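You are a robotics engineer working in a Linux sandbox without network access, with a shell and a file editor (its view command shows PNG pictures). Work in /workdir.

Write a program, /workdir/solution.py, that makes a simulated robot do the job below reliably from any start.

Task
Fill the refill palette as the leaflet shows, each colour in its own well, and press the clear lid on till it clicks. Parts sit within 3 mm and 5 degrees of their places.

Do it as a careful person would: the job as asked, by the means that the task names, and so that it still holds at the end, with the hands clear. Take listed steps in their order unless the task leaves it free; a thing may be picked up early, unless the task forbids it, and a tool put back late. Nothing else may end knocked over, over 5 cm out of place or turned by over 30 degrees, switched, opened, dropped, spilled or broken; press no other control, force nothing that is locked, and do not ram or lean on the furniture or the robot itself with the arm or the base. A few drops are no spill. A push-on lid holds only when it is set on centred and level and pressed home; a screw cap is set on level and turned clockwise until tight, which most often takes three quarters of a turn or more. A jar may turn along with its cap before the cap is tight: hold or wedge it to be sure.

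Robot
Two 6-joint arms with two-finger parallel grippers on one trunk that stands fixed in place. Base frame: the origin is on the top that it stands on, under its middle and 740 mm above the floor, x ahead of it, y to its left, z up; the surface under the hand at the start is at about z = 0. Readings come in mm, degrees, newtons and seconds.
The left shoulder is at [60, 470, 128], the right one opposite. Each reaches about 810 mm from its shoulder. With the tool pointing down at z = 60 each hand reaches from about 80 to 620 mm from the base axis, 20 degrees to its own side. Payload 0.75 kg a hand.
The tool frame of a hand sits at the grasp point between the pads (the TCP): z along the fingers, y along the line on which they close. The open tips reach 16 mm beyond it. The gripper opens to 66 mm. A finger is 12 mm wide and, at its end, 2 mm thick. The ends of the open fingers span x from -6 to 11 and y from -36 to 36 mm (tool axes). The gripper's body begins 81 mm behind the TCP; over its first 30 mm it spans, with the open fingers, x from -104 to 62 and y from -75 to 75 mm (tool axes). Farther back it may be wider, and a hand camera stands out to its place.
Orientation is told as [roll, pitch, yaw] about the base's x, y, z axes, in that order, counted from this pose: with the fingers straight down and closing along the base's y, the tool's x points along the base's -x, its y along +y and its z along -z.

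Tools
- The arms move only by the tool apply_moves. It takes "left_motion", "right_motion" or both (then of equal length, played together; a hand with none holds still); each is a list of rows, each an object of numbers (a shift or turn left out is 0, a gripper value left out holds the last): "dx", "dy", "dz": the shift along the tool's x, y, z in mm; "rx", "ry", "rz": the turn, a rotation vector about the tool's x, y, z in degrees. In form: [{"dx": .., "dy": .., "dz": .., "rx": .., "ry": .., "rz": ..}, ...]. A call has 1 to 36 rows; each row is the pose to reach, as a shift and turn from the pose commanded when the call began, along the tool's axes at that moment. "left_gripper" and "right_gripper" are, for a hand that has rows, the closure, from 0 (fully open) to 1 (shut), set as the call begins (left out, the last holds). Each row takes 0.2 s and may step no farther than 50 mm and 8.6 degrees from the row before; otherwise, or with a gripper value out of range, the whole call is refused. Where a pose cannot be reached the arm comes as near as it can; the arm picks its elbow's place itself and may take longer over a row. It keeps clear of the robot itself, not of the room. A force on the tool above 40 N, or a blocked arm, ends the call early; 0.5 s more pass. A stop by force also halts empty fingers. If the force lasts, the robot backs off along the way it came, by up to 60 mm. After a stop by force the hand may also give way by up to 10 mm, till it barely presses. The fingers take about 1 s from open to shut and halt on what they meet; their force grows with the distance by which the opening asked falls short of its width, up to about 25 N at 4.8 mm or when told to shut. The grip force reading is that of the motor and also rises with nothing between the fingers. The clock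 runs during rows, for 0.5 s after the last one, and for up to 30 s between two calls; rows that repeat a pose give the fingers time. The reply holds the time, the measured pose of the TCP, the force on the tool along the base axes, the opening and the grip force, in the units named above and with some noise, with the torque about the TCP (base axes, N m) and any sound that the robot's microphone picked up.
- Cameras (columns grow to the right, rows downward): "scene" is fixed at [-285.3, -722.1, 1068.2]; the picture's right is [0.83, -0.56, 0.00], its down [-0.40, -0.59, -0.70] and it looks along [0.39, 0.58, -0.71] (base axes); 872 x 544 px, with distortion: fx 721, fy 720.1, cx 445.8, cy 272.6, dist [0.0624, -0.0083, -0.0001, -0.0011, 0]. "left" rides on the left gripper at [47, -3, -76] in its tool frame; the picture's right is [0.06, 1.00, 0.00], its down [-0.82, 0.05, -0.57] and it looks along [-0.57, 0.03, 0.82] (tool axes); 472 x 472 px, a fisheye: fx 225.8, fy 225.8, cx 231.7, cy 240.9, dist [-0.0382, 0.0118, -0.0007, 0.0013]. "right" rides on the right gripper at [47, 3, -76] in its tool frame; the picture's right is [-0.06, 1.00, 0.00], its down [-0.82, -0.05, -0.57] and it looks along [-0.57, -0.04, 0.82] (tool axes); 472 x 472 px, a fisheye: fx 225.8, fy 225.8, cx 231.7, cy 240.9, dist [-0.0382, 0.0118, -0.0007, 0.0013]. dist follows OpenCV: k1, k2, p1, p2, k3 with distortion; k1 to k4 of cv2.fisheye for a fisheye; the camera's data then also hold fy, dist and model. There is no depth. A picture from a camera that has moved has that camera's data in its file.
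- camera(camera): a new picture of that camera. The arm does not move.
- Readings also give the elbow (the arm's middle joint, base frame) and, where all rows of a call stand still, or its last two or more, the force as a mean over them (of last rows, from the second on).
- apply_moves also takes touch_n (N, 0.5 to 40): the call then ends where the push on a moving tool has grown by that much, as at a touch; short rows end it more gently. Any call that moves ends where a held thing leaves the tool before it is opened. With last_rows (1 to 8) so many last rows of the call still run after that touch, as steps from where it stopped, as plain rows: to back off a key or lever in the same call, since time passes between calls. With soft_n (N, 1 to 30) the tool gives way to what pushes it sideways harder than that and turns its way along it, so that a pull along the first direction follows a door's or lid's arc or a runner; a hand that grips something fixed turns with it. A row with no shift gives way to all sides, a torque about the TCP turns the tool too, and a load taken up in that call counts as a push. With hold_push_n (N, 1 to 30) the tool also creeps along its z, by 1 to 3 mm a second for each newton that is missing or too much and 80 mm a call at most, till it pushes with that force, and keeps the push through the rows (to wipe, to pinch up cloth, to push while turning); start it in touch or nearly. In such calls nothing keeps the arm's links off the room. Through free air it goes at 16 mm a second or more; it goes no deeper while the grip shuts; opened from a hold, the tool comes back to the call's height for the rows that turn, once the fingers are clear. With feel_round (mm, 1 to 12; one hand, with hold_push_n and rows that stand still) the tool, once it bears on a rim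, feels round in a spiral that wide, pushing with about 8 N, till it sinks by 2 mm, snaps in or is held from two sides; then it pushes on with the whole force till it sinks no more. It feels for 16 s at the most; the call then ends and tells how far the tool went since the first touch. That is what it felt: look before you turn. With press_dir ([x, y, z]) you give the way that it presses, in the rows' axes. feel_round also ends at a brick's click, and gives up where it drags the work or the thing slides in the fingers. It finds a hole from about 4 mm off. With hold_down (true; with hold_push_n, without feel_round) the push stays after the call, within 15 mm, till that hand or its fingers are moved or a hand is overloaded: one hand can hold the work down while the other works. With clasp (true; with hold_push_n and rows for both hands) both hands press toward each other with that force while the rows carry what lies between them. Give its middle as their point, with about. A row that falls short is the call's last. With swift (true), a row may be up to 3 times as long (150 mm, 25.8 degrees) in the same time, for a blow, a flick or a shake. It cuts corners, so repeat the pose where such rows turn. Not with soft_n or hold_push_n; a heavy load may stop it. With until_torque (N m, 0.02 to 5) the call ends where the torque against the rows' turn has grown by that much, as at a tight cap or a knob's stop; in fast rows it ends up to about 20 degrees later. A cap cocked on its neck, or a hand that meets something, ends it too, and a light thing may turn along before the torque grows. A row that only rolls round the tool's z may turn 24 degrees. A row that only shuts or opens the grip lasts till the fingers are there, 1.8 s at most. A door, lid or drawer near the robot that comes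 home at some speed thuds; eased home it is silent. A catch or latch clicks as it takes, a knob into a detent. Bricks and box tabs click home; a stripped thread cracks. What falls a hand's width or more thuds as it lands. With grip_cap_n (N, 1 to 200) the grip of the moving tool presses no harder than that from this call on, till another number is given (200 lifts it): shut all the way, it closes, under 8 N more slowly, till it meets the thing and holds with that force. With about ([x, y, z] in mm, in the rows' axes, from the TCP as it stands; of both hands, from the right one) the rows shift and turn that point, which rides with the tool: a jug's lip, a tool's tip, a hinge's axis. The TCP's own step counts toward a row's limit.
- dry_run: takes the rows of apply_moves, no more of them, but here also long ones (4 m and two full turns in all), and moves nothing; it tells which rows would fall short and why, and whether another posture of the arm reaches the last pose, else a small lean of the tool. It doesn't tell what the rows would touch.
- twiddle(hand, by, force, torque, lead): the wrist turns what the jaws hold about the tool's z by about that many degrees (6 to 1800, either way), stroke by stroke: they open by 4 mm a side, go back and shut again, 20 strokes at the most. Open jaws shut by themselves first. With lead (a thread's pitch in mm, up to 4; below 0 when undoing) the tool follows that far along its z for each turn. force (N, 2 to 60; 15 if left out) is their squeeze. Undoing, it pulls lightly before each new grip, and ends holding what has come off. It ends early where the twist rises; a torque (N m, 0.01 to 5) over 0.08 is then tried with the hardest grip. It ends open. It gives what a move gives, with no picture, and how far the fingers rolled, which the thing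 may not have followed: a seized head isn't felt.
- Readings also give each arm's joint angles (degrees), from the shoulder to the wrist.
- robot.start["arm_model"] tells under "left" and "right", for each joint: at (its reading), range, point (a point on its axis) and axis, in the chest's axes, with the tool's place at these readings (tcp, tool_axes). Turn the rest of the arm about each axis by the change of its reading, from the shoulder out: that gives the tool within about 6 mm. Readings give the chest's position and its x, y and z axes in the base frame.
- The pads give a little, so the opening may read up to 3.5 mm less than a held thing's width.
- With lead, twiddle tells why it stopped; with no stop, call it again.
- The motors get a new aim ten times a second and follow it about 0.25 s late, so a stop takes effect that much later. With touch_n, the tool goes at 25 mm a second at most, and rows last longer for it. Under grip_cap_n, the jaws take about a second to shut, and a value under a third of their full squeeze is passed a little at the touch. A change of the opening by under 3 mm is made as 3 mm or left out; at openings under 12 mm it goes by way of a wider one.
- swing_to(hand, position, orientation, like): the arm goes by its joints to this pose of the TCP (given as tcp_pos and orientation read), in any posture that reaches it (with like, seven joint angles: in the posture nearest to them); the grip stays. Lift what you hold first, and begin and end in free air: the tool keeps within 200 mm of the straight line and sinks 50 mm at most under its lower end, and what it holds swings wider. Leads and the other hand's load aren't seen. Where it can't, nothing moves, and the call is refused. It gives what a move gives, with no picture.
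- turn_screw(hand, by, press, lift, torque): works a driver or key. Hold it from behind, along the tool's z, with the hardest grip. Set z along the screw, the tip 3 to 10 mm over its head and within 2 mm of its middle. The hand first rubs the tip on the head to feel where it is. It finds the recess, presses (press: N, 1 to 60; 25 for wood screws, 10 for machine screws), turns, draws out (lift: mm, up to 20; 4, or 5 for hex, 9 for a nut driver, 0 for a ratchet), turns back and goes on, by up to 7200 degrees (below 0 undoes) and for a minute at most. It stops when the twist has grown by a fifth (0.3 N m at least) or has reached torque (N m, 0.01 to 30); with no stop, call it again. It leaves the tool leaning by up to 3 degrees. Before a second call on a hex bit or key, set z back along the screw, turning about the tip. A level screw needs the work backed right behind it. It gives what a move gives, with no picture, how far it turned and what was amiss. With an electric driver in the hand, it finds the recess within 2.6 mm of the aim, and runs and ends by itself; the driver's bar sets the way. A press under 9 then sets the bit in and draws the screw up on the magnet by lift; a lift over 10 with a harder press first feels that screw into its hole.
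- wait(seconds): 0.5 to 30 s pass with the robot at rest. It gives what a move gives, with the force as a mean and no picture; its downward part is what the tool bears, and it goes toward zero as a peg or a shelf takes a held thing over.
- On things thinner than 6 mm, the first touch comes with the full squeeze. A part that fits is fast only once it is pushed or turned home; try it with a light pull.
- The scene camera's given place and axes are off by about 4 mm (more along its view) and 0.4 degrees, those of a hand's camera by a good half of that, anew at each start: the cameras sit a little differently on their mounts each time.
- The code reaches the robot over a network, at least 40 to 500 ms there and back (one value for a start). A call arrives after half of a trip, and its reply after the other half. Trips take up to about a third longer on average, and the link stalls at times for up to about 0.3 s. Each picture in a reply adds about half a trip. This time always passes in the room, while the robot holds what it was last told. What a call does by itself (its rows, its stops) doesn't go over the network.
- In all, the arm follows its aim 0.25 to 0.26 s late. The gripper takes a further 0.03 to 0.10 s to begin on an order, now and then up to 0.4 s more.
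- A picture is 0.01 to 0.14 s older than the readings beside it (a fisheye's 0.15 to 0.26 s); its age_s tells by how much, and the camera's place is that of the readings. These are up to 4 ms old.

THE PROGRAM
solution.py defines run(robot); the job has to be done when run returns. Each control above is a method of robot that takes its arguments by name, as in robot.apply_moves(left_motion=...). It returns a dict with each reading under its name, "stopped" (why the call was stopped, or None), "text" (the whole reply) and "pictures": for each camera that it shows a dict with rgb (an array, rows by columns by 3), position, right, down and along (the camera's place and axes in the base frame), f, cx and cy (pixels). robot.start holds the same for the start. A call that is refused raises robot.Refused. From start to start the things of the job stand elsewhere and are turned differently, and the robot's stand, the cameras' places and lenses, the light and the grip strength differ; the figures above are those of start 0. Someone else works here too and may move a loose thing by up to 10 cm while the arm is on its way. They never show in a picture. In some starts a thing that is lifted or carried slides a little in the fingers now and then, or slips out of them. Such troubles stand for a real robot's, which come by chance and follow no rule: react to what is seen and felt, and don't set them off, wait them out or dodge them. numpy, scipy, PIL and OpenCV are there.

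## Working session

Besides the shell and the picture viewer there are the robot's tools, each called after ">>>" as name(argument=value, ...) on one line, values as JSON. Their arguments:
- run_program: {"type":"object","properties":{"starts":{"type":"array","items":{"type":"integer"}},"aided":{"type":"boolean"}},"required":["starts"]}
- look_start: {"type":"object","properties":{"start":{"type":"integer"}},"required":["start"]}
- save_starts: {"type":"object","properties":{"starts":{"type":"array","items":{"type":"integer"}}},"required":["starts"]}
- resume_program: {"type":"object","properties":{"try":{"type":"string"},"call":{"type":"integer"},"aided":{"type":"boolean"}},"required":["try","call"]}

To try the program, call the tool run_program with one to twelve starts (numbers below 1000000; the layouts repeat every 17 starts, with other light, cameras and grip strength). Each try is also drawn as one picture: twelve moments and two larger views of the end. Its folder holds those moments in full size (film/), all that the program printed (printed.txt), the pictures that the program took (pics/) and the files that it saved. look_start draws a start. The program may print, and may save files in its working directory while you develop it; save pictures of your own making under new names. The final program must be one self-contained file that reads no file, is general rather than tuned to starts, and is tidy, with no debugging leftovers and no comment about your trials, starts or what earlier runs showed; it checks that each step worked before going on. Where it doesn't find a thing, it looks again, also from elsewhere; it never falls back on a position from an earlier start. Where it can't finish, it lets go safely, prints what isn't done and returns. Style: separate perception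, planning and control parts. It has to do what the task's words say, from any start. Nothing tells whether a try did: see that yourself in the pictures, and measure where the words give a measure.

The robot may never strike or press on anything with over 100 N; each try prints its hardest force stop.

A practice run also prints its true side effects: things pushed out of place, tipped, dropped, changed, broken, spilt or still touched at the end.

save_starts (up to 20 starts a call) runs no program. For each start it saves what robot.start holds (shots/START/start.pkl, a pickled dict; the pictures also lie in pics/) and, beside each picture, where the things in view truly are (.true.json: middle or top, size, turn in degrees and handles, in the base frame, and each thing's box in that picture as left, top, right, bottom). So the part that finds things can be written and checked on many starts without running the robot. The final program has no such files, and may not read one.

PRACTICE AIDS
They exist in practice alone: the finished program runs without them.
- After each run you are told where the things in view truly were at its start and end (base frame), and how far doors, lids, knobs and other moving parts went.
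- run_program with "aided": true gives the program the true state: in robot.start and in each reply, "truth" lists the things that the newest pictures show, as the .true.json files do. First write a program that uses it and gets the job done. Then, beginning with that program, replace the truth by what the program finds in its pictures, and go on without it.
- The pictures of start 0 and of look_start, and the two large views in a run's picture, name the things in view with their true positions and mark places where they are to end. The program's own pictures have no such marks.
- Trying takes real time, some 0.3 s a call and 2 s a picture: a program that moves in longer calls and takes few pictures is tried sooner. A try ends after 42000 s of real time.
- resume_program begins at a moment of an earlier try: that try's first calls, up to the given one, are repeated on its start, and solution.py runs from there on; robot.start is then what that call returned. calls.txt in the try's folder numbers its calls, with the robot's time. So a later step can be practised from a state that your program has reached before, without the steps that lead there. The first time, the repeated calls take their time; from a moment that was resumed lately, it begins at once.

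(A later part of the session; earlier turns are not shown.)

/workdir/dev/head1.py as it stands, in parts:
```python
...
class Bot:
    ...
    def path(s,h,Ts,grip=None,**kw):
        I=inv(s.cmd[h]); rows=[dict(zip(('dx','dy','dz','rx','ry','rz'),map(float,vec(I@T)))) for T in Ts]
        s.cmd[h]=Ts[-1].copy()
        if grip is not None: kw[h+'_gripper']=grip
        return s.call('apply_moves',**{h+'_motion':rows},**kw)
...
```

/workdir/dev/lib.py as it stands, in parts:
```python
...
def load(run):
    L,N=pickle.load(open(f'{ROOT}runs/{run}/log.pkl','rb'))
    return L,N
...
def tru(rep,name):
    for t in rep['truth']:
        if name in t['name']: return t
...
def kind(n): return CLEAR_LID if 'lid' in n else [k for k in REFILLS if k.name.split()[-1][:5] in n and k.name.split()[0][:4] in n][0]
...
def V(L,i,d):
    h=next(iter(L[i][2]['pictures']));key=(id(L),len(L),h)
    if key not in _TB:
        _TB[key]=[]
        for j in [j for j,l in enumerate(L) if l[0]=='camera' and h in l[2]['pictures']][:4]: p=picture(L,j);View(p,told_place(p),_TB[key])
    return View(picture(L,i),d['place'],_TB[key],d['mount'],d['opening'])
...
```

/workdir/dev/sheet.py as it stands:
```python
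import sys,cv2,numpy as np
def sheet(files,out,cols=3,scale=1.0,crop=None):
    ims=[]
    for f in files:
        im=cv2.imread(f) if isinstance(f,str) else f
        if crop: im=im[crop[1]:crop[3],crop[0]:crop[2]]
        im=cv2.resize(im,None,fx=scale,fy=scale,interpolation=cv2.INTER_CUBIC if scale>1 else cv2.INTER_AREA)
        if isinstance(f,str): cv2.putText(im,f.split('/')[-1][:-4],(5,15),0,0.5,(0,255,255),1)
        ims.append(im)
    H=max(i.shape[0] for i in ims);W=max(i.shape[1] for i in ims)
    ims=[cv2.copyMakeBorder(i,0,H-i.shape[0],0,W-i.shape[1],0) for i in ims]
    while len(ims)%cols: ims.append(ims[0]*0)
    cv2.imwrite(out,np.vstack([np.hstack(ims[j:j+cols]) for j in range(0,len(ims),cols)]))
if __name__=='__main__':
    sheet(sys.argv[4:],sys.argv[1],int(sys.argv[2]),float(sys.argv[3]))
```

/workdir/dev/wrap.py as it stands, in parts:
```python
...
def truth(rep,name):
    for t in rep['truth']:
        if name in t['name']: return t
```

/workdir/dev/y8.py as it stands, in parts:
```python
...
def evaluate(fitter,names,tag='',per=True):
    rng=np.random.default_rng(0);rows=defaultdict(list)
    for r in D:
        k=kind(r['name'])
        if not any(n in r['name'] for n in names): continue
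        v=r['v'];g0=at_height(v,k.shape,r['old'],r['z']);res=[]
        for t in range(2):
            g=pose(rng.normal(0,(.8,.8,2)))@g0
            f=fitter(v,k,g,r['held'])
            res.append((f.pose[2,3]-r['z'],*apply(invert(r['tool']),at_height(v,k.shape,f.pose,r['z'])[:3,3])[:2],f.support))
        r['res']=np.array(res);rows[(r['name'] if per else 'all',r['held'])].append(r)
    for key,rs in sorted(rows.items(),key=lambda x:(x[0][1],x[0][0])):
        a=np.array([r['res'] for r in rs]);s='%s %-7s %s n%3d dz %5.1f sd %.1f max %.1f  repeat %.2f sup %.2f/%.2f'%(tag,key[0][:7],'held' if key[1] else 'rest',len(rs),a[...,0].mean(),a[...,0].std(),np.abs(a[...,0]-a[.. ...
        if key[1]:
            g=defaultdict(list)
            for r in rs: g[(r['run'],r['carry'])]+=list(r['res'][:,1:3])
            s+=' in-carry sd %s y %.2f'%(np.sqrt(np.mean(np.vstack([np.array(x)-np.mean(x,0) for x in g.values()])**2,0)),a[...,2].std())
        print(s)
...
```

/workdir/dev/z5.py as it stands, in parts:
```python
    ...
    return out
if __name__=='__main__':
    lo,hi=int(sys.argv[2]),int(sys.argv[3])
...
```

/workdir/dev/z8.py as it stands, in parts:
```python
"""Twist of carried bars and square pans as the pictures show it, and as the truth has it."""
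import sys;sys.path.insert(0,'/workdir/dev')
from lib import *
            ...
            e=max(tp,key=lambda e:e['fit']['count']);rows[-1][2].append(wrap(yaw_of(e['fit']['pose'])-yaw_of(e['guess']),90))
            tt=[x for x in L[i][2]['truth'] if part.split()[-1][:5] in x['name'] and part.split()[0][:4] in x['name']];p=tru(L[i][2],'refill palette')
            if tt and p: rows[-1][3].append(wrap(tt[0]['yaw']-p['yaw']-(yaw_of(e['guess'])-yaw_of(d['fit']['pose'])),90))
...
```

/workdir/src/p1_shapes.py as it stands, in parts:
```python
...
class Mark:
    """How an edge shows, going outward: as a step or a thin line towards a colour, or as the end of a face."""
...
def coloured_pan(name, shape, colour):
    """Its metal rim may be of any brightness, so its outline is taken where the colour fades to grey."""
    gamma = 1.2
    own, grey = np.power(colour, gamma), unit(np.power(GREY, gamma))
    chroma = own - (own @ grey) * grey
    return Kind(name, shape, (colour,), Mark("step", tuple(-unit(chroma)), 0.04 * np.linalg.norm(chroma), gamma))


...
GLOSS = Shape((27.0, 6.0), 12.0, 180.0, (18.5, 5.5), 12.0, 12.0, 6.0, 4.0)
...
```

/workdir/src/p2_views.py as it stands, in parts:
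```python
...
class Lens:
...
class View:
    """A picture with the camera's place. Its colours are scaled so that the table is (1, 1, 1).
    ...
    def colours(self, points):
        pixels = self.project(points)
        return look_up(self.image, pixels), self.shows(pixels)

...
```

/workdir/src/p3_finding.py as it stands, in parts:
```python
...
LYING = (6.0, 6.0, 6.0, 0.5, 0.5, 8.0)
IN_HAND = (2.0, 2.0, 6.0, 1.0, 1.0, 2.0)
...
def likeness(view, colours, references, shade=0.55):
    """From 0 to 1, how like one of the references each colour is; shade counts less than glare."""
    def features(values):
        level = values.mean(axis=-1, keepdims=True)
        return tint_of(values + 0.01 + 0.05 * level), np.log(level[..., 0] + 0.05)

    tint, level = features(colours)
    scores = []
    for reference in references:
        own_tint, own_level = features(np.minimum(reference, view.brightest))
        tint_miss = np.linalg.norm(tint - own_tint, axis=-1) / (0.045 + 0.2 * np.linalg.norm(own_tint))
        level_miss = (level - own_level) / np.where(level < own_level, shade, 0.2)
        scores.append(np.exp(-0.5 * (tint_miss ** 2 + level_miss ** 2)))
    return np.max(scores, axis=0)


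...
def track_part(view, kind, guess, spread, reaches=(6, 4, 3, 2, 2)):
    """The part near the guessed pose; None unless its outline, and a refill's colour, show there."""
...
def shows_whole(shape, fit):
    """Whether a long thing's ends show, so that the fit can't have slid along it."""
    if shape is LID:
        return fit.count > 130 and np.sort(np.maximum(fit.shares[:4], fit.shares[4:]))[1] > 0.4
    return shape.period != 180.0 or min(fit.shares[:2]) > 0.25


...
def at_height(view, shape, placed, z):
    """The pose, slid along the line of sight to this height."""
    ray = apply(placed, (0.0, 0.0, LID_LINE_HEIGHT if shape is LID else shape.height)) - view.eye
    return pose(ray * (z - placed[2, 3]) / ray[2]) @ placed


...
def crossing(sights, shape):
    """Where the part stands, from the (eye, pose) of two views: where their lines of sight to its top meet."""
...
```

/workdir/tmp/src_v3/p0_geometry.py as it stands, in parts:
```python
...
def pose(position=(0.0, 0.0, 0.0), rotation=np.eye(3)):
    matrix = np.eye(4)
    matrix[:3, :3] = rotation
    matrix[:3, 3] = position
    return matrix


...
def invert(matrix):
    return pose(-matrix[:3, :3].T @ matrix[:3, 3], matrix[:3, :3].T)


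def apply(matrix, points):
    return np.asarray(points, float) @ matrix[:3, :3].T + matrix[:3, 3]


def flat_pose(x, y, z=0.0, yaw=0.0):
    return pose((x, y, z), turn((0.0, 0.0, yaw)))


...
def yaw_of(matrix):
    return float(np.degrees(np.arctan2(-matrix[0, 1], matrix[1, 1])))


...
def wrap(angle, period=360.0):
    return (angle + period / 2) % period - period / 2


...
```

```bash
cd /workdir && python3 dev/zm.py 021_start107:313 021_start107:315 021_start107:427 021_start107:429 021_start107:319 021_start107:331 021_start107:333 021_start107:354 -p=gloss -c=60 -z=4; python3 dev/sm.py 021_start107 313 333 -v | grep -v "None$" | cut -c1-150 | head -24
```

```text
 313     0 look right (356.7 -11.3 54.3 y9.5 t0.4) op 17.7
 313     0 follow_palette (295.2 22.5 -0.6 y9.6 t0.1) n199 s0.91
 313     0 track_part lip gloss (353.7 -12.2 10.0 y9.5 t0.0) -> (355.7 -12.5 6.1 y9.6 t0.1) n63 s0.77
 315     0 look right (387.3 -47.9 75.9 y-50.6 t0.1) op 17.7
 315     0 follow_palette (295.5 23.1 -0.9 y9.5 t0.1) n226 s0.96
 315     0 track_part lip gloss (353.7 -12.2 10.0 y9.5 t0.0) -> (352.8 -11.5 5.8 y9.8 t0.0) n81 s0.99
 315     0 crossing (51.1 -43.9 13.5 y0.3 t0.1)
 315     0 recover {}
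 316   487 put_in_place {'part': 'lip gloss'}
 319     0 look right (303.9 -19.8 78.5 y-170.2 t0.3) op 21.8
 319     0 track_part lip gloss (276.7 -24.7 11.0 y10.0 t0.0) -> (281.0 -24.3 17.1 y10.5 t0.0) n64 s0.78
 319     0 track_part lip gloss (264.7 -27.7 11.0 y10.0 t0.0) -> (271.6 -26.0 15.9 y10.3 t0.0) n64 s0.78
 319     0 track_part lip gloss (288.7 -23.2 11.0 y10.0 t0.0) -> (288.6 -22.9 16.8 y10.6 t0.0) n38 s0.46
 319     0 track_part lip gloss (252.7 -29.2 11.0 y10.0 t0.0) -> (251.1 -29.6 13.2 y9.8 t0.0) n46 s0.56
 319     0 track_part lip gloss (290.2 -35.2 11.0 y90.0 t0.0) -> (288.8 -35.7 11.9 y99.6 t0.0) n27 s0.56
 321     0 look right (302.0 -19.6 129.6 y-170.1 t0.3) op 21.8
 321     0 track_part lip gloss (278.2 -24.1 11.0 y10.0 t0.0) -> (280.6 -23.6 15.7 y10.2 t0.0) n64 s0.78
 321     0 track_part lip gloss (264.7 -27.1 11.0 y10.0 t0.0) -> (269.9 -25.5 14.1 y9.6 t0.0) n64 s0.78
 324     0 look right (200.4 -169.3 129.2 y-0.1 t0.6) op 21.8
 324     0 track_part lip gloss (259.9 -36.3 11.0 y120.0 t0.0) -> (263.8 -40.3 9.4 y117.8 t0.0) n19 s0.54
 326     0 look right (321.3 -221.1 126.8 y0.1 t0.3) op 21.8
 326     0 track_part lip gloss (280.8 -21.3 11.0 y10.0 t0.0) -> (279.4 -24.9 9.3 y8.8 t0.0) n44 s0.54
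 326     0 track_part lip gloss (355.8 -18.3 11.0 y10.0 t0.0) -> (357.4 -23.2 9.3 y8.9 t0.1) n39 s0.48
 326     0 track_part lip gloss (265.8 -24.3 11.0 y10.0 t0.0) -> (267.9 -27.6 9.8 y10.6 t0.0) n46 s0.56
```

View /tmp/a.png

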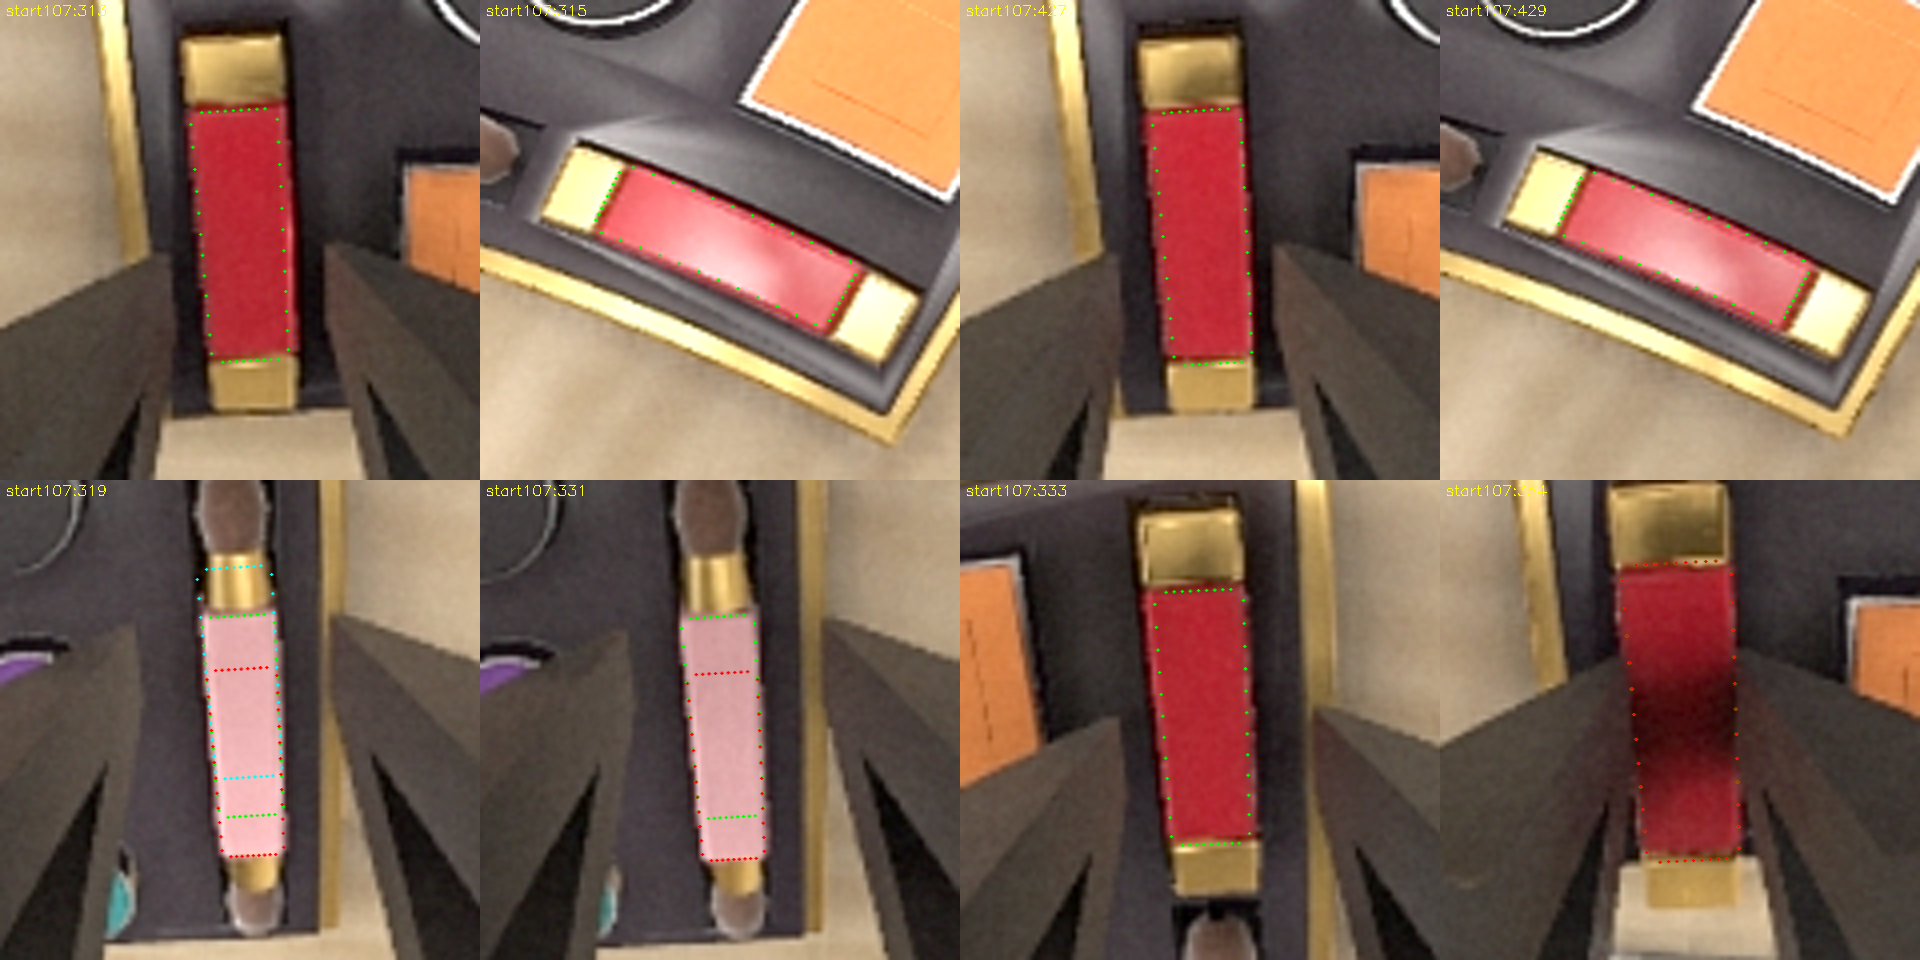

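```bash
cd /workdir && cat > dev/z9.py <<'E'
"""Cache the views in which a bar was tracked, with the truth."""
import sys;sys.path.insert(0,'/workdir/dev')
from lib import *
out=[]
for run in sys.argv[3:]:
    L,N=load(run);looks={i:d for i,t,d in N if t=='look'};order=sorted(looks);cur=None;name=sys.argv[2]
    def small(c):
        v=V(L,c,looks[c]);return dict(image=v.image.astype(np.float16),free=v.free,place=v.place,lens=v.lens.__dict__,brightest=v.brightest)
    def fit_at(c,near=None):
        tp=[e for a,t,e in N if a==c and t=='track_part' and e['fit'] and e['part']==cur and (near is None or np.linalg.norm(e['fit']['pose'][:2,3]-near[:2,3])<12)]
        return max(tp,key=lambda e:e['fit']['count']) if tp else None
    holding=False
    for i,tag,d in N:
        if tag=='put_in_place': cur=d['part']
        if cur is None or name not in cur: continue
        t=[t for t in L[i][2].get('truth') or [] if name in t['name']]
        if tag=='crossing' and t:
            j=order[order.index(i)-1];seated=any(u=='follow_palette' and a==i for a,u,e in N)
            e=[fit_at(c,None if seated else d['pose']) for c in (j,i)]
            if not all(e): continue
            P=[[x['fit']['pose'] for a,u,x in N if a==c and u=='follow_palette'][0] if seated else np.eye(4) for c in (j,i)]
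            z=min((0,4,10,14),key=lambda h:abs(h-(t[0]['centre'][2]-6)))
            out.append(dict(what='seat' if seated else 'rest',run=run,i=i,z=z,views=[small(j),small(i)],guess=[x['guess'] for x in e],P=P))
        if tag=='line_up' and d['target'] is not None:
            c=max(k for k in order if k<=i);e=fit_at(c);t=[t for t in L[c][2]['truth'] if name in t['name']];p=tru(L[c][2],'refill palette');fp=[x['fit']['pose'] for a,u,x in N if a==c and u=='follow_palette' and x['fit']]
            if e and t and p and fp: out.append(dict(what='held',run=run,i=c,views=[small(c)],guess=[looks[c]['tool']@d['held']],P=fp,true=apply(invert(flat_pose(*p['centre'][:2],0,p['yaw'])),t[0]['centre']),yaw=t[0]['yaw']-p['yaw'],tilt=t[0]['tilt']))
    del L
pickle.dump(out,open(sys.argv[1],'wb'));print(len(out))
E
python3 dev/z9.py tmp/gloss.pkl gloss $(ls runs | grep "^02[01]") & python3 dev/z9.py tmp/brush.pkl brush $(ls runs | grep "^02[01]"); wait
cat > dev/z10.py <<'E'
import sys;sys.path.insert(0,'/workdir/dev')
from lib import *
import lib,dataclasses
def mk(s):
    v=View.__new__(View);v.lens=Lens.__new__(Lens);v.lens.__dict__.update(s['lens']);v.image=s['image'].astype(np.float32);v.free=s['free'];v.place=s['place'];v.eye=v.place[:3,3];v.brightest=s['brightest'];return v
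def test(D,k,label,end=None):
    R={'rest':[],'seat':[],'held':[]};Z=[];miss=0;sup=[]
    old=lib.GOLD_BAND
    if end: lib.GOLD_BAND=end
    for d in D:
        vs=[mk(s) for s in d['views']]
        if d['what']=='held':
            f=track_part(vs[0],k,d['guess'][0],IN_HAND,(6,4,2,2))
            if f is None or not shows_whole(k.shape,f): miss+=1;continue
            if d['tilt']>1: continue
            p=invert(d['P'][0])@at_height(vs[0],k.shape,f.pose,d['true'][2]-6+d['P'][0][2,3]);R['held'].append([*(p[:2,3]-d['true'][:2]),f.pose[2,3]-d['P'][0][2,3]-d['true'][2]+6,wrap(yaw_of(f.pose)-yaw_of(d['guess'][0]),180)]);continue
        fs=[track_part(v,k,g,LYING) for v,g in zip(vs,d['guess'])]
        if not all(fs) or not all(shows_whole(k.shape,f) for f in fs): miss+=1;continue
        X=crossing([(apply(invert(P),v.eye),invert(P)@f.pose) for P,v,f in zip(d['P'],vs,fs)],k.shape)
        R[d['what']].append([X[2,3]-d['z']]+[(invert(P)@f.pose)[2,3]-d['z'] for P,f in zip(d['P'],fs)]);sup+=[f.support for f in fs]
    lib.GOLD_BAND=old
    print(label,'miss',miss,'sup %.2f'%np.mean(sup),' '.join('%s %s~%s max %.1f'%(w,np.mean(r,0).round(1),np.std(r,0).round(1),np.abs(np.array(r)[:,0]).max()) for w,r in R.items()))
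def variant(k,mark=None,face=None):
    sh=dataclasses.replace(k.shape,face=face or k.shape.face);return dataclasses.replace(k,shape=sh,mark=mark or k.mark)
if __name__=='__main__':
    D=pickle.load(open('tmp/gloss.pkl','rb'));k=kind('lip gloss');test(D,k,'now')
    ch=coloured_pan('x',GLOSS,k.colours[0]).mark;print(ch)
    for w in (5.7,5.9,6.1): test(D,variant(k,ch,(18.5,w)),'chroma %.1f'%w)
    for l in (18.2,18.8): test(D,variant(k,ch,(l,5.9)),'chroma l %.1f'%l)
    test(D,variant(k,ch,(18.5,5.9)),'chroma ends too',ch)
    test(D,variant(k,ch,(18.5,5.9)),'green ends',Mark('step',(-0.3,1.0,-0.7),0.015,1.2))
E
python3 dev/z10.py
```

```text
75
85
now miss 0 sup 0.85 rest [ 0.2 -2.6 -1.1]~[1.4 3.  2.2] max 3.1 seat [-0.1 -0.2 -3. ]~[1.7 1.9 3. ] max 3.4 held [ 0.1 -0.2  0.2 -0.2]~[0.6 0.6 1.3 0.5] max 1.4
Mark(style='step', cue=(np.float64(-0.8986982653850927), np.float64(0.29559587587485187), np.float64(0.3239822617929115)), least=np.float64(0.02536299515699812), gamma=1.2, beyond=0.0)
chroma 5.7 miss 0 sup 0.83 rest [-0.  -2.  -0.7]~[1.5 2.6 2. ] max 3.0 seat [ 0.1  0.  -2.1]~[1.7 1.9 3.3] max 3.5 held [ 0.  -0.2  0.3 -0.3]~[0.7 0.5 1.2 0.4] max 1.5
chroma 5.9 miss 0 sup 0.90 rest [ 0.  -2.4 -1.6]~[1.5 2.2 1.7] max 3.0 seat [-0.1 -0.2 -2.3]~[1.8 1.5 2.7] max 3.5 held [ 0.1 -0.1  0.1 -0.2]~[0.6 0.5 1.1 0.3] max 1.5
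chroma 6.1 miss 1 sup 0.93 rest [-0.2 -3.7 -2.5]~[1.5 2.2 1.8] max 3.4 seat [-0.2 -0.9 -2.7]~[1.8 1.4 2.4] max 3.4 held [ 0.1 -0.1 -0.3 -0.2]~[0.6 0.5 1.  0.5] max 1.4
chroma l 18.2 miss 0 sup 0.92 rest [-0.1 -1.2 -0.7]~[1.4 2.1 1.6] max 3.1 seat [-0.1  1.2 -0.3]~[1.8 1.4 2.5] max 3.5 held [ 0.1 -0.1  1.1 -0.2]~[0.6 0.5 1.  0.4] max 1.4
chroma l 18.8 miss 0 sup 0.87 rest [-0.1 -4.3 -2.6]~[1.5 2.4 1.8] max 2.9 seat [-0.  -1.5 -4.1]~[1.8 1.6 3.2] max 3.4 held [ 0.  -0.2 -0.9 -0.3]~[0.6 0.5 1.1 0.3] max 1.5
chroma ends too miss 10 sup 0.82 rest [ 0.8 -4.9 -4.5]~[1.4 2.3 2. ] max 4.1 seat [ 0.4 -4.4 -5.1]~[1.4 2.9 2.4] max 3.9 held [-0.5 -0.1 -2.5 -0.3]~[0.8 0.5 1.6 0.5] max 2.5
green ends miss 1 sup 0.85 rest [-0.  -5.7 -3.5]~[0.9 1.  1.2] max 2.6 seat [-0.2 -3.5 -5.5]~[0.7 1.  1.5] max 1.6 held [-0.1 -0.2 -2.1 -0.3]~[0.6 0.5 1.  0.3] max 1.7
```

```bash
cd /workdir; wc -l src/*; cat src/p0* src/p1* src/p2*
```

```text
  100 src/p0_geometry.py
  233 src/p1_shapes.py
  201 src/p2_views.py
  279 src/p3_finding.py
  113 src/p4_arm_model.py
  307 src/p5_planning.py
  184 src/p6_control.py
  439 src/p7_job.py
 1856 total
"""Fill the refill palette as its leaflet shows and press the clear lid on.

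Parts: geometry and the shapes of the things, perception, planning, control, and the job itself.
Lengths are in mm and angles in degrees; poses are 4 x 4 matrices.
"""
import copy
from dataclasses import dataclass

import cv2
import numpy as np
from scipy.optimize import least_squares, linear_sum_assignment
from scipy.spatial.transform import Rotation

# ======================================================================================
# Geometry
# ======================================================================================

TOOL_DOWN = np.diag([-1.0, 1.0, -1.0])


def pose(position=(0.0, 0.0, 0.0), rotation=np.eye(3)):
    matrix = np.eye(4)
    matrix[:3, :3] = rotation
    matrix[:3, 3] = position
    return matrix


def turn(rotvec):
    return cv2.Rodrigues(np.radians(np.asarray(rotvec, float)))[0]


def turn_vector(rotation):
    return Rotation.from_matrix(rotation).as_rotvec(degrees=True)


def from_vector(v):
    return pose(v[:3], turn(v[3:]))


def to_vector(matrix):
    return np.r_[matrix[:3, 3], turn_vector(matrix[:3, :3])]


def invert(matrix):
    return pose(-matrix[:3, :3].T @ matrix[:3, 3], matrix[:3, :3].T)


def apply(matrix, points):
    return np.asarray(points, float) @ matrix[:3, :3].T + matrix[:3, 3]


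def flat_pose(x, y, z=0.0, yaw=0.0):
    return pose((x, y, z), turn((0.0, 0.0, yaw)))


def down_pose(x, y, z, yaw):
    """Tool pose with the fingers straight down."""
    return pose((x, y, z), turn((0.0, 0.0, yaw)) @ TOOL_DOWN)


def raised(matrix, height):
    return pose((0.0, 0.0, height)) @ matrix


def levelled(matrix, z):
    return flat_pose(*matrix[:2, 3], z, yaw_of(matrix))


def yaw_of(matrix):
    return float(np.degrees(np.arctan2(-matrix[0, 1], matrix[1, 1])))


def tilt_of(matrix):
    return float(np.degrees(np.arccos(min(1.0, abs(matrix[2, 2])))))


def wrap(angle, period=360.0):
    return (angle + period / 2) % period - period / 2


def unit(vectors):
    return vectors / (np.linalg.norm(vectors, axis=-1, keepdims=True) + 1e-12)


def pose_change(after, before):
    """Shift of the origin and turn, both along the base axes."""
    return np.r_[after[:3, 3] - before[:3, 3], turn_vector(after[:3, :3] @ before[:3, :3].T)]


def is_near(first, second, distance, angle):
    """Whether two poses agree, but for their height."""
    change = pose_change(first, second)
    return np.hypot(*change[:2]) < distance and np.linalg.norm(change[3:]) < angle


def nearest_rotation(columns):
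    u, _, vt = np.linalg.svd(np.array(columns, float).T)
    return u @ vt


# ======================================================================================
# Shapes of the things. A thing's frame lies in the middle of its underside, x along its length.
# ======================================================================================

GAMMA = 2.2
GREY = (0.85, 1.0, 1.3)    # colours are given as shares of the table's red, green and blue


@dataclass(frozen=True)
class Shape:
    half: tuple        # half length and half width
    height: float
    period: float      # turn after which it looks the same; 0 if it is round
    face: tuple        # half length and half width of the coloured top
    face_depth: float  # how far the colour reaches down the long sides
    grip_width: float
    grip_depth: float  # how far the fingertips reach down it
    seat_depth: float  # how far it sinks below the palette's top


@dataclass(frozen=True)
class Well:
    shape: Shape
    x: float
    y: float


@dataclass(frozen=True)
class Mark:
    """How an edge shows, going outward: as a step or a thin line towards a colour, or as the end of a face."""
    style: str
    cue: tuple
    least: float
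    gamma: float = GAMMA   # the power of the picture's values that blur mixes evenly
    beyond: float = 0.0    # how far outside a face's outline it lies


@dataclass(frozen=True)
class Kind:
    name: str
    shape: Shape
    colours: tuple     # several where it shines
    mark: Mark         # of its top's outline


WELL_RIM = Mark("step", (0.33, 0.33, 0.33), 0.012)
INSERT_SIDE = Mark("step", (1.0, 0.0, 0.0), 0.02)
BASE_SIDE = Mark("step", (-0.6, 0.0, 1.0), 0.012)
FINGER_SIDE = Mark("step", (0.33, 0.33, 0.33), 0.04)
LID_WALL = Mark("step", (-0.33, -0.33, -0.33), 0.008)
GOLD_LINE = Mark("line", (0.8, 0.0, -1.0), 0.008)
GOLD_BAND = Mark("step", (-0.3, 1.0, -0.7), 0.015)
PAPER_END = Mark("step", (0.0, 0.0, -1.0), 0.03)
PRINT_END = Mark("step", (0.0, 0.0, 1.0), 0.1)
METAL_RIM_END = Mark("step", (0.2, 0.0, -1.0), 0.025, beyond=0.65)
FACE_END = Mark("face", (), 0.03)


def coloured_pan(name, shape, colour):
    """Its metal rim may be of any brightness, so its outline is taken where the colour fades to grey."""
    gamma = 1.2
    own, grey = np.power(colour, gamma), unit(np.power(GREY, gamma))
    chroma = own - (own @ grey) * grey
    return Kind(name, shape, (colour,), Mark("step", tuple(-unit(chroma)), 0.04 * np.linalg.norm(chroma), gamma))


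ROUND_PAN = Shape((13.0, 13.0), 13.0, 0.0, (12.0, 12.0), 0.5, 26.0, 6.0, 6.0)
SQUARE_PAN = Shape((16.0, 16.0), 13.0, 90.0, (15.0, 15.0), 0.5, 32.0, 6.0, 6.0)
BRUSH = Shape((48.0, 6.0), 12.0, 180.0, (24.4, 5.7), 12.0, 12.0, 6.0, 4.0)
GLOSS = Shape((27.0, 6.0), 12.0, 180.0, (18.5, 5.5), 12.0, 12.0, 6.0, 4.0)
LID = Shape((89.0, 62.0), 39.0, 180.0, (11.0, 11.0), 10.0, 22.5, 16.0, 6.0)

REFILLS = (
    Kind("cream eyeshadow", ROUND_PAN, ((1.15, 1.22, 1.33),), METAL_RIM_END),
    Kind("black eyeshadow", ROUND_PAN, ((0.255, 0.28, 0.36),), FACE_END),
    coloured_pan("gold eyeshadow", ROUND_PAN, (1.0, 0.86, 0.37)),
    coloured_pan("brown eyeshadow", ROUND_PAN, (0.55, 0.385, 0.34)),
    coloured_pan("teal eyeshadow", ROUND_PAN, (0.21, 0.71, 0.9)),
    coloured_pan("purple eyeshadow", ROUND_PAN, (0.55, 0.36, 1.05)),
    coloured_pan("blue eyeshadow", ROUND_PAN, (0.3, 0.53, 1.37)),
    coloured_pan("green eyeshadow", ROUND_PAN, (0.48, 0.88, 0.45)),
    coloured_pan("pink blusher", SQUARE_PAN, (1.21, 0.68, 1.17)),
    coloured_pan("orange blusher", SQUARE_PAN, (1.2, 0.78, 0.5)),
    Kind("brush", BRUSH, ((1.1, 0.9, 1.18), (1.16, 1.1, 1.38)), FACE_END),
    Kind("lip gloss", GLOSS, ((0.88, 0.22, 0.34), (0.7, 0.1, 0.18), (0.95, 0.42, 0.56), (1.05, 0.65, 0.84),
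                              (1.1, 0.88, 1.12), (1.18, 1.12, 1.42)), FACE_END),
)
KNOB_COLOURS = ((0.8, 0.7, 0.42), (1.0, 0.96, 0.7), (1.2, 1.3, 1.05), (1.2, 1.4, 1.4), (1.2, 1.45, 1.8))
CLEAR_LID = Kind("clear lid", LID, KNOB_COLOURS, GOLD_LINE)

PALETTE_HALF = (90.0, 63.0)
INSERT_HALF = (85.0, 58.0)
LEDGE_HEIGHT = 8.0
PALETTE_HEIGHT = 14.0
WELL_PLAY = 1.5
WELLS = ([Well(ROUND_PAN, x, y) for y in (36.0, -7.0) for x in (-65.0, -25.0, 15.0)]
         + [Well(SQUARE_PAN, 59.0, 36.0), Well(SQUARE_PAN, 59.0, -7.0),
            Well(BRUSH, -31.0, -44.0), Well(GLOSS, 52.0, -44.0)])
LID_WELL = Well(LID, 0.0, 0.0)
LID_INSIDE_HALF = (86.0, 59.0)
LID_LINE_HEIGHT = 3.0
LID_DEPTH = 17.0           # without its knob
LID_REST = 8.0             # height at which it lies on its tray
TRAY_FLOOR = 4.0

# The leaflet's frame lies in the middle of its lower edge, with y up the page and z towards the reader.
LEAFLET_HALF = (210.0, 152.5)
LEAFLET_SLOPE = 60.0
DIAGRAM_CENTRE = (134.0, 64.7, 0.0)     # of the view from above
DIAGRAM_SCALE = 0.688

FULL_OPENING = 66.0
FINGERTIP = np.array([3.0, 0.0, 17.4])
# Seen from the hand's camera, with y counted outward from the finger's inner face.
FINGER_SILHOUETTE = np.array([[14.04, 13.48, -10.0], [8.35, 2.38, 17.37], [7.5, 0.0, 17.37],
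                              [-1.25, 0.0, 17.37], [-14.9, 3.78, -20.0]])
FINGER_COVER = np.array([[10.0, -0.7, 18.3], [-2.5, -0.7, 18.3], [-26.0, 4.5, -45.0], [-26.0, 4.5, -70.0],
                         [-10.0, 70.0, -70.0], [19.0, 70.0, -35.0], [19.0, 25.0, -25.0], [15.5, 13.0, -10.0]])


@dataclass
class Edges:
    """Points on edges that run anticlockwise round a face."""
    points: np.ndarray
    tangents: np.ndarray
    mark: Mark

    def only(self, keep):
        return Edges(self.points[keep], self.tangents[keep], self.mark)

    def moved(self, placed):
        return Edges(apply(placed, self.points), self.tangents @ placed[:3, :3].T, self.mark)

    def facing(self, eye):
        """How far the eye is outside each edge."""
        return np.sum((eye - self.points) * np.cross(self.tangents, (0.0, 0.0, 1.0)), axis=1)

    def dropped(self, eye, depth):
        """The silhouette of a block: where a side is in view, its lower edge bounds it."""
        points = self.points.copy()
        points[self.facing(eye) > 0, 2] -= depth
        return Edges(points, self.tangents, self.mark)


def box_corners(centre, half):
    return np.array(centre) + np.array([[-1, -1, 0], [1, -1, 0], [1, 1, 0], [-1, 1, 0]]) * (*half, 0.0)


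def outline(shape):
    """Corners of a box a little larger than the thing."""
    return np.vstack([box_corners((0.0, 0.0, z), np.add(shape.half, 1.5)) for z in (0.0, shape.height)])


def nearest_alike(placed, other, shape):
    """The pose, turned so that the thing looks the same and lies most nearly like the other pose."""
    off = wrap(yaw_of(other) - yaw_of(placed))
    return placed @ flat_pose(0.0, 0.0, 0.0, off - wrap(off, shape.period) if shape.period else off)


def line_edges(first, last, mark, spacing, margin):
    length = np.linalg.norm(last - first)
    along = np.linspace(margin, length - margin, max(2, int((length - 2 * margin) / spacing) + 1))
    tangents = np.tile((last - first) / length, (len(along), 1))
    return Edges(first + tangents * along[:, None], tangents, mark)


def box_edges(centre, half, mark, spacing, margin):
    """The four sides of a rectangle, beginning with a short one."""
    corners = box_corners(centre, half)
    return [line_edges(corners[i - 1], corners[i], mark, spacing, margin) for i in range(4)]


def circle_edges(centre, radius, mark, count):
    angles = (np.arange(count) + 0.5) * 2 * np.pi / count
    outward = np.stack([np.cos(angles), np.sin(angles), np.zeros(count)], axis=1)
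    return [Edges(np.array(centre) + radius * outward, np.cross((0.0, 0.0, 1.0), outward), mark)]


def face_edges(eye, kind, spacing=1.5):
    shape = kind.shape
    centre, half = (0.0, 0.0, shape.height), np.add(shape.face, kind.mark.beyond)
    if not shape.period:
        rim, = circle_edges(centre, half[0], kind.mark, int(6 * shape.face[0] / spacing))
        return [rim.dropped(eye, shape.face_depth)]
    end_mark = kind.mark if shape is SQUARE_PAN else GOLD_BAND
    ends = box_edges(centre, half, end_mark, spacing * half[1] / half[0], 1.5)[::2]
    sides = box_edges(centre, half, kind.mark, spacing, 1.5)[1::2]
    return ends + [side.dropped(eye, shape.face_depth) for side in sides]


def well_edges(well):
    centre, half = (well.x, well.y, PALETTE_HEIGHT), np.add(well.shape.half, WELL_PLAY)
    if not well.shape.period:
        return circle_edges(centre, half[0], WELL_RIM, 24)
    return box_edges(centre, half, WELL_RIM, 4.0, 3.0)


def insert_edges(eye):
    sides = box_edges((0.0, 0.0, PALETTE_HEIGHT), INSERT_HALF, INSERT_SIDE, 4.0, 4.0)
    return [side.dropped(eye, PALETTE_HEIGHT - LEDGE_HEIGHT) for side in sides]


def palette_edges(eye, empty_wells, seated):
    """The palette's outline, its empty wells, and the (kind, pose) of the parts in the others."""
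    edges = insert_edges(eye)
    for side in box_edges((0.0, 0.0, LEDGE_HEIGHT), PALETTE_HALF, BASE_SIDE, 4.0, 4.0):
        hidden_width = -side.facing(eye)[0] * (PALETTE_HEIGHT - LEDGE_HEIGHT) / max(eye[2] - PALETTE_HEIGHT, 1.0)
        if hidden_width < PALETTE_HALF[0] - INSERT_HALF[0] - 1.5:
            edges.append(side.dropped(eye, LEDGE_HEIGHT))
    for well in empty_wells:
        edges += well_edges(well)
    for kind, placed in seated:
        edges += [side.moved(placed) for side in face_edges(apply(invert(placed), eye), kind, 4.0)]
    return edges


def lid_edges():
    return (box_edges((0.0, 0.0, LID_LINE_HEIGHT), LID.half, GOLD_LINE, 3.0, 4.0)
            + box_edges((0.0, 0.0, 0.0), LID_INSIDE_HALF, LID_WALL, 3.0, 4.0))


def leaflet_edges(margin=0.0):
    return box_edges((0.0, LEAFLET_HALF[1], 0.0), np.add(LEAFLET_HALF, margin), PAPER_END, 15.0, 15.0 + margin)


def finger_edges(opening):
    corners = FINGER_SILHOUETTE + (0.0, opening / 2, 0.0)
    mirrored = corners * (1, -1, 1)
    lines = []
    for first, last, spacing, margin in ((0, 1, 1.9, 4.5), (2, 3, 0.85, 1.3), (3, 4, 2.1, 6.0)):
        lines.append(line_edges(corners[first], corners[last], FINGER_SIDE, spacing, margin))
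        lines.append(line_edges(mirrored[last], mirrored[first], FINGER_SIDE, spacing, margin))
    return lines
# ======================================================================================
# Perception: pictures and the fitting of edges
# ======================================================================================

FISHEYE_FIELD = 1.06                    # radius of the lit circle over the focal length
WOOD_TINT = np.array([0.17, 0.28])      # log(red / green) and log(green / blue) of the table, roughly
BARE_TABLE = ((30.0, 400.0), (-450.0, 450.0))


class Lens:
    def __init__(self, picture):
        self.focal = np.array([picture["f"], picture["fy"]])
        self.centre = np.array([picture["cx"], picture["cy"]])
        self.k = np.array(picture["dist"])
        self.fisheye = picture["model"] == "fisheye"
        self.size = picture["rgb"].shape[:2]

    def project(self, points):
        k = self.k
        if self.fisheye:
            radius = np.hypot(points[..., 0], points[..., 1]) + 1e-12
            angle = np.arctan2(radius, points[..., 2])
            a2 = angle * angle
            scale = angle * (1 + a2 * (k[0] + a2 * (k[1] + a2 * (k[2] + a2 * k[3])))) / radius
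            return points[..., :2] * scale[..., None] * self.focal + self.centre
        depth = np.maximum(points[..., 2], 1e-3)
        x, y = np.clip(points[..., 0] / depth, -1.2, 1.2), np.clip(points[..., 1] / depth, -1.2, 1.2)
        r2 = x * x + y * y
        scale = 1 + r2 * (k[0] + r2 * (k[1] + r2 * k[4]))
        return np.stack([x * scale + 2 * k[2] * x * y + k[3] * (r2 + 2 * x * x),
                         y * scale + k[2] * (r2 + 2 * y * y) + 2 * k[3] * x * y], axis=-1) * self.focal + self.centre

    def free_pixels(self, mount=None, opening=0.0):
        """Pixels that show the room, not the lens's rim or the hand that carries the camera."""
        free = np.zeros(self.size, np.uint8)
        free[2:-2, 2:-2] = 1
        if self.fisheye:
            rows, columns = np.indices(self.size)
            radius = np.hypot(columns - self.centre[0], rows - self.centre[1])
            free[(radius > FISHEYE_FIELD * self.focal[0]) | (rows > self.centre[1] + 0.7 * self.focal[1])] = 0
        if mount is not None:
            corners = FINGER_COVER + (0.0, opening / 2, 0.0)
            rim = np.linspace(corners, np.roll(corners, -1, axis=0), 8, axis=1).reshape(-1, 3)
            for side in (-1, 1):
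                pixels = self.project(apply(invert(mount), rim * (1, side, 1)))
                cv2.fillPoly(free, [np.round(pixels).astype(np.int32)], 0)
        return free


def told_place(picture):
    return pose(picture["position"], nearest_rotation([picture["right"], picture["down"], picture["along"]]))


def grid(x_range, y_range, z, step):
    x, y = np.meshgrid(np.arange(*x_range, step), np.arange(*y_range, step))
    return np.stack([x, y, np.full_like(x, z)], axis=-1)


def look_up(image, pixels, interpolation=cv2.INTER_LINEAR):
    flat = pixels.reshape(len(pixels), -1, 2).astype(np.float32)
    return cv2.remap(image, flat, None, interpolation).reshape(pixels.shape[:-1] + image.shape[2:])


def tint_of(colours):
    logs = np.log(np.maximum(colours, 1e-3))
    return logs[..., :2] - logs[..., 1:]


class View:
    """A picture with the camera's place. Its colours are scaled so that the table is (1, 1, 1).

    tables collects the table's colour from each picture of one camera; their median is used.
    """

    def __init__(self, picture, place, tables, mount=None, opening=0.0):
        self.lens = Lens(picture)
        self.place = place
        self.eye = place[:3, 3]
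        self.free = self.lens.free_pixels(mount, opening)
        self.image = cv2.GaussianBlur(picture["rgb"].astype(np.float32) ** GAMMA, (0, 0), 0.6) ** (1 / GAMMA)
        tables.append(self._table_colour())
        self.image /= np.median(tables, axis=0)
        self.brightest = 255.0 / np.median(tables, axis=0)

    def _table_colour(self):
        colours, seen = self.colours(grid(*BARE_TABLE, 0.0, 4.0))
        colours = colours[seen]
        if len(colours) < 100:
            colours = self.image[self.free > 0][::20]
        colours = colours[colours.mean(axis=1) >= 0.6 * np.percentile(colours.mean(axis=1), 90)]
        tints, tint = tint_of(colours), WOOD_TINT
        for width in (0.12, 0.08, 0.05, 0.04):
            weights = np.exp(-0.5 * np.sum((tints - tint) ** 2, axis=1) / width ** 2) + 1e-9
            tint = weights @ tints / weights.sum()
        level = np.percentile(colours[weights >= 0.3 * weights.max(), 1], 70)
        return max(level, 1.0) * np.exp([tint[0], 0.0, -tint[1]]).astype(np.float32)

    def project(self, points):
        return self.lens.project(apply(invert(self.place), points))

    def shows(self, pixels):
        return look_up(self.free, pixels, cv2.INTER_NEAREST) > 0

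    def colours(self, points):
        pixels = self.project(points)
        return look_up(self.image, pixels), self.shows(pixels)

    def without(self, outline):
        """The same view, blind to whatever lies within these points."""
        view = copy.copy(self)
        view.free = self.free.copy()
        hull = cv2.convexHull(np.round(self.project(outline)).astype(np.int32))
        cv2.fillPoly(view.free, [hull], 0)
        return view


@dataclass
class Fit:
    pose: np.ndarray
    count: int          # number of edge points that lie on an edge of the picture
    whole: float        # their share of all the edge points
    support: float      # their share of those in view
    shares: list        # the same for each of the edges
    doubt: np.ndarray   # standard deviation of the shifts and turns along the thing's own axes


def contrast(profiles, mark):
    """How strongly the mark shows along each profile, but for six samples at either end."""
    if mark.style == "face":
        distance = np.linalg.norm(profiles - profiles[:, :3].mean(axis=1, keepdims=True), axis=-1)
        first_change = np.clip(1.3 - distance[:, :-12] / (distance[:, 12:] + 1e-3), 0.0, 1.0)
        return (distance[:, 8:-4] - distance[:, 4:-8]) * first_change
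    signal = profiles @ np.array(mark.cue, np.float32)
    if mark.style == "line":
        return signal[:, 6:-6] - np.maximum(signal[:, :-12], signal[:, 12:])
    return signal[:, 8:-4] - signal[:, 4:-8]


def find_edges(view, edges, reach):
    """Search across each edge point. Gives the pixels found, the directions, and which are in view and found."""
    pixels = view.project(edges.points)
    along = unit(view.project(edges.points + 0.1 * edges.tangents) - pixels)
    across = np.stack([-along[:, 1], along[:, 0]], axis=1)
    step = 0.25
    offsets = np.arange(-reach - 7 * step, reach + 7.5 * step, step)
    line = pixels[:, None] + across[:, None] * offsets[None, :, None]
    profiles = sum(look_up(view.image, line + side * along[:, None]) for side in (-1, 0, 1)) / 3
    offsets, rows = offsets[6:-6], np.arange(len(pixels))
    seen = contrast(profiles, edges.mark)
    peak = np.argmax(seen * (1 - 0.4 * (offsets / reach) ** 2), axis=1).clip(1, len(offsets) - 2)
    strong = seen[rows, peak] > edges.mark.least
    light = contrast(profiles ** edges.mark.gamma, edges.mark)
    for _ in range(4):
        peak = (peak + np.argmax([light[rows, peak + i] for i in (-1, 0, 1)], axis=0) - 1).clip(1, len(offsets) - 2)
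    before, top, after = (light[rows, peak + i] for i in (-1, 0, 1))
    offset = offsets[peak] + step * np.clip(0.5 * (before - after) / np.minimum(before - 2 * top + after, -1e-9), -1, 1)
    found = pixels + across * offset[:, None]
    in_view = view.shows(pixels)
    return found, across, in_view, in_view & view.shows(found) & strong & (np.abs(offset) < reach)


def fit_edges(view, edges_for, guess, spread, reaches, expected=None):
    """Move a thing from the guessed pose till its edges lie on those of the picture.

    edges_for gives the edges as seen from an eye in the thing's frame; spread is the standard deviation
    of its pose about the expected one; reaches are the search widths, in pixels, of the rounds.
    """
    expected = guess if expected is None else expected
    state, weight = to_vector(invert(expected) @ guess), 1 / np.asarray(spread, float) ** 2
    for reach in reaches:
        placed = expected @ from_vector(state)
        model = edges_for(apply(invert(placed), view.eye))
        points = np.vstack([edges.points for edges in model])
        searches = [find_edges(view, edges.moved(placed), reach) for edges in model]
        found, across, in_view, good = (np.concatenate(column) for column in zip(*searches))

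        def misses(v):
            return np.sum((view.project(apply(expected @ from_vector(v), points)) - found) * across, axis=1)

        tolerance = max(0.4, reach / 4)
        slope = np.stack([misses(state + d) - misses(state) for d in 0.01 * np.eye(6)], axis=1) / 0.01
        for _ in range(6):
            miss = misses(state)
            trust = good / (1 + (miss / tolerance) ** 2) / (2 * tolerance) ** 2
            information = slope.T @ (slope * trust[:, None]) + np.diag(weight)
            state = state - np.linalg.solve(information, slope.T @ (trust * miss) + weight * state)
    met = good & (np.abs(misses(state)) < 0.7)
    owner = np.repeat(np.arange(len(model)), [len(edges.points) for edges in model])
    shares = np.bincount(owner, met) / np.maximum(np.bincount(owner, in_view), 1)
    return Fit(expected @ from_vector(state), int(met.sum()), met.mean(), met.sum() / max(in_view.sum(), 1), list(shares),
               np.sqrt(np.diag(np.linalg.inv(information))))


def find_mount(picture, told_mount, opening):
    """The camera's true place on the hand, from the fingers in its picture; None if they don't show well."""
    view = View(picture, told_place(picture), [])
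    at_camera = pose(told_mount[:3, 3])
    model = [edges.moved(invert(at_camera)) for edges in finger_edges(opening)]
    guess = view.place @ invert(told_mount) @ at_camera
    fit = fit_edges(view, lambda eye: model, guess, (2.5, 2.5, 3.0, 0.4, 0.4, 0.4), (14, 10, 6, 3, 2, 2))
    return at_camera @ invert(fit.pose) @ view.place if fit.support > 0.7 else None
```

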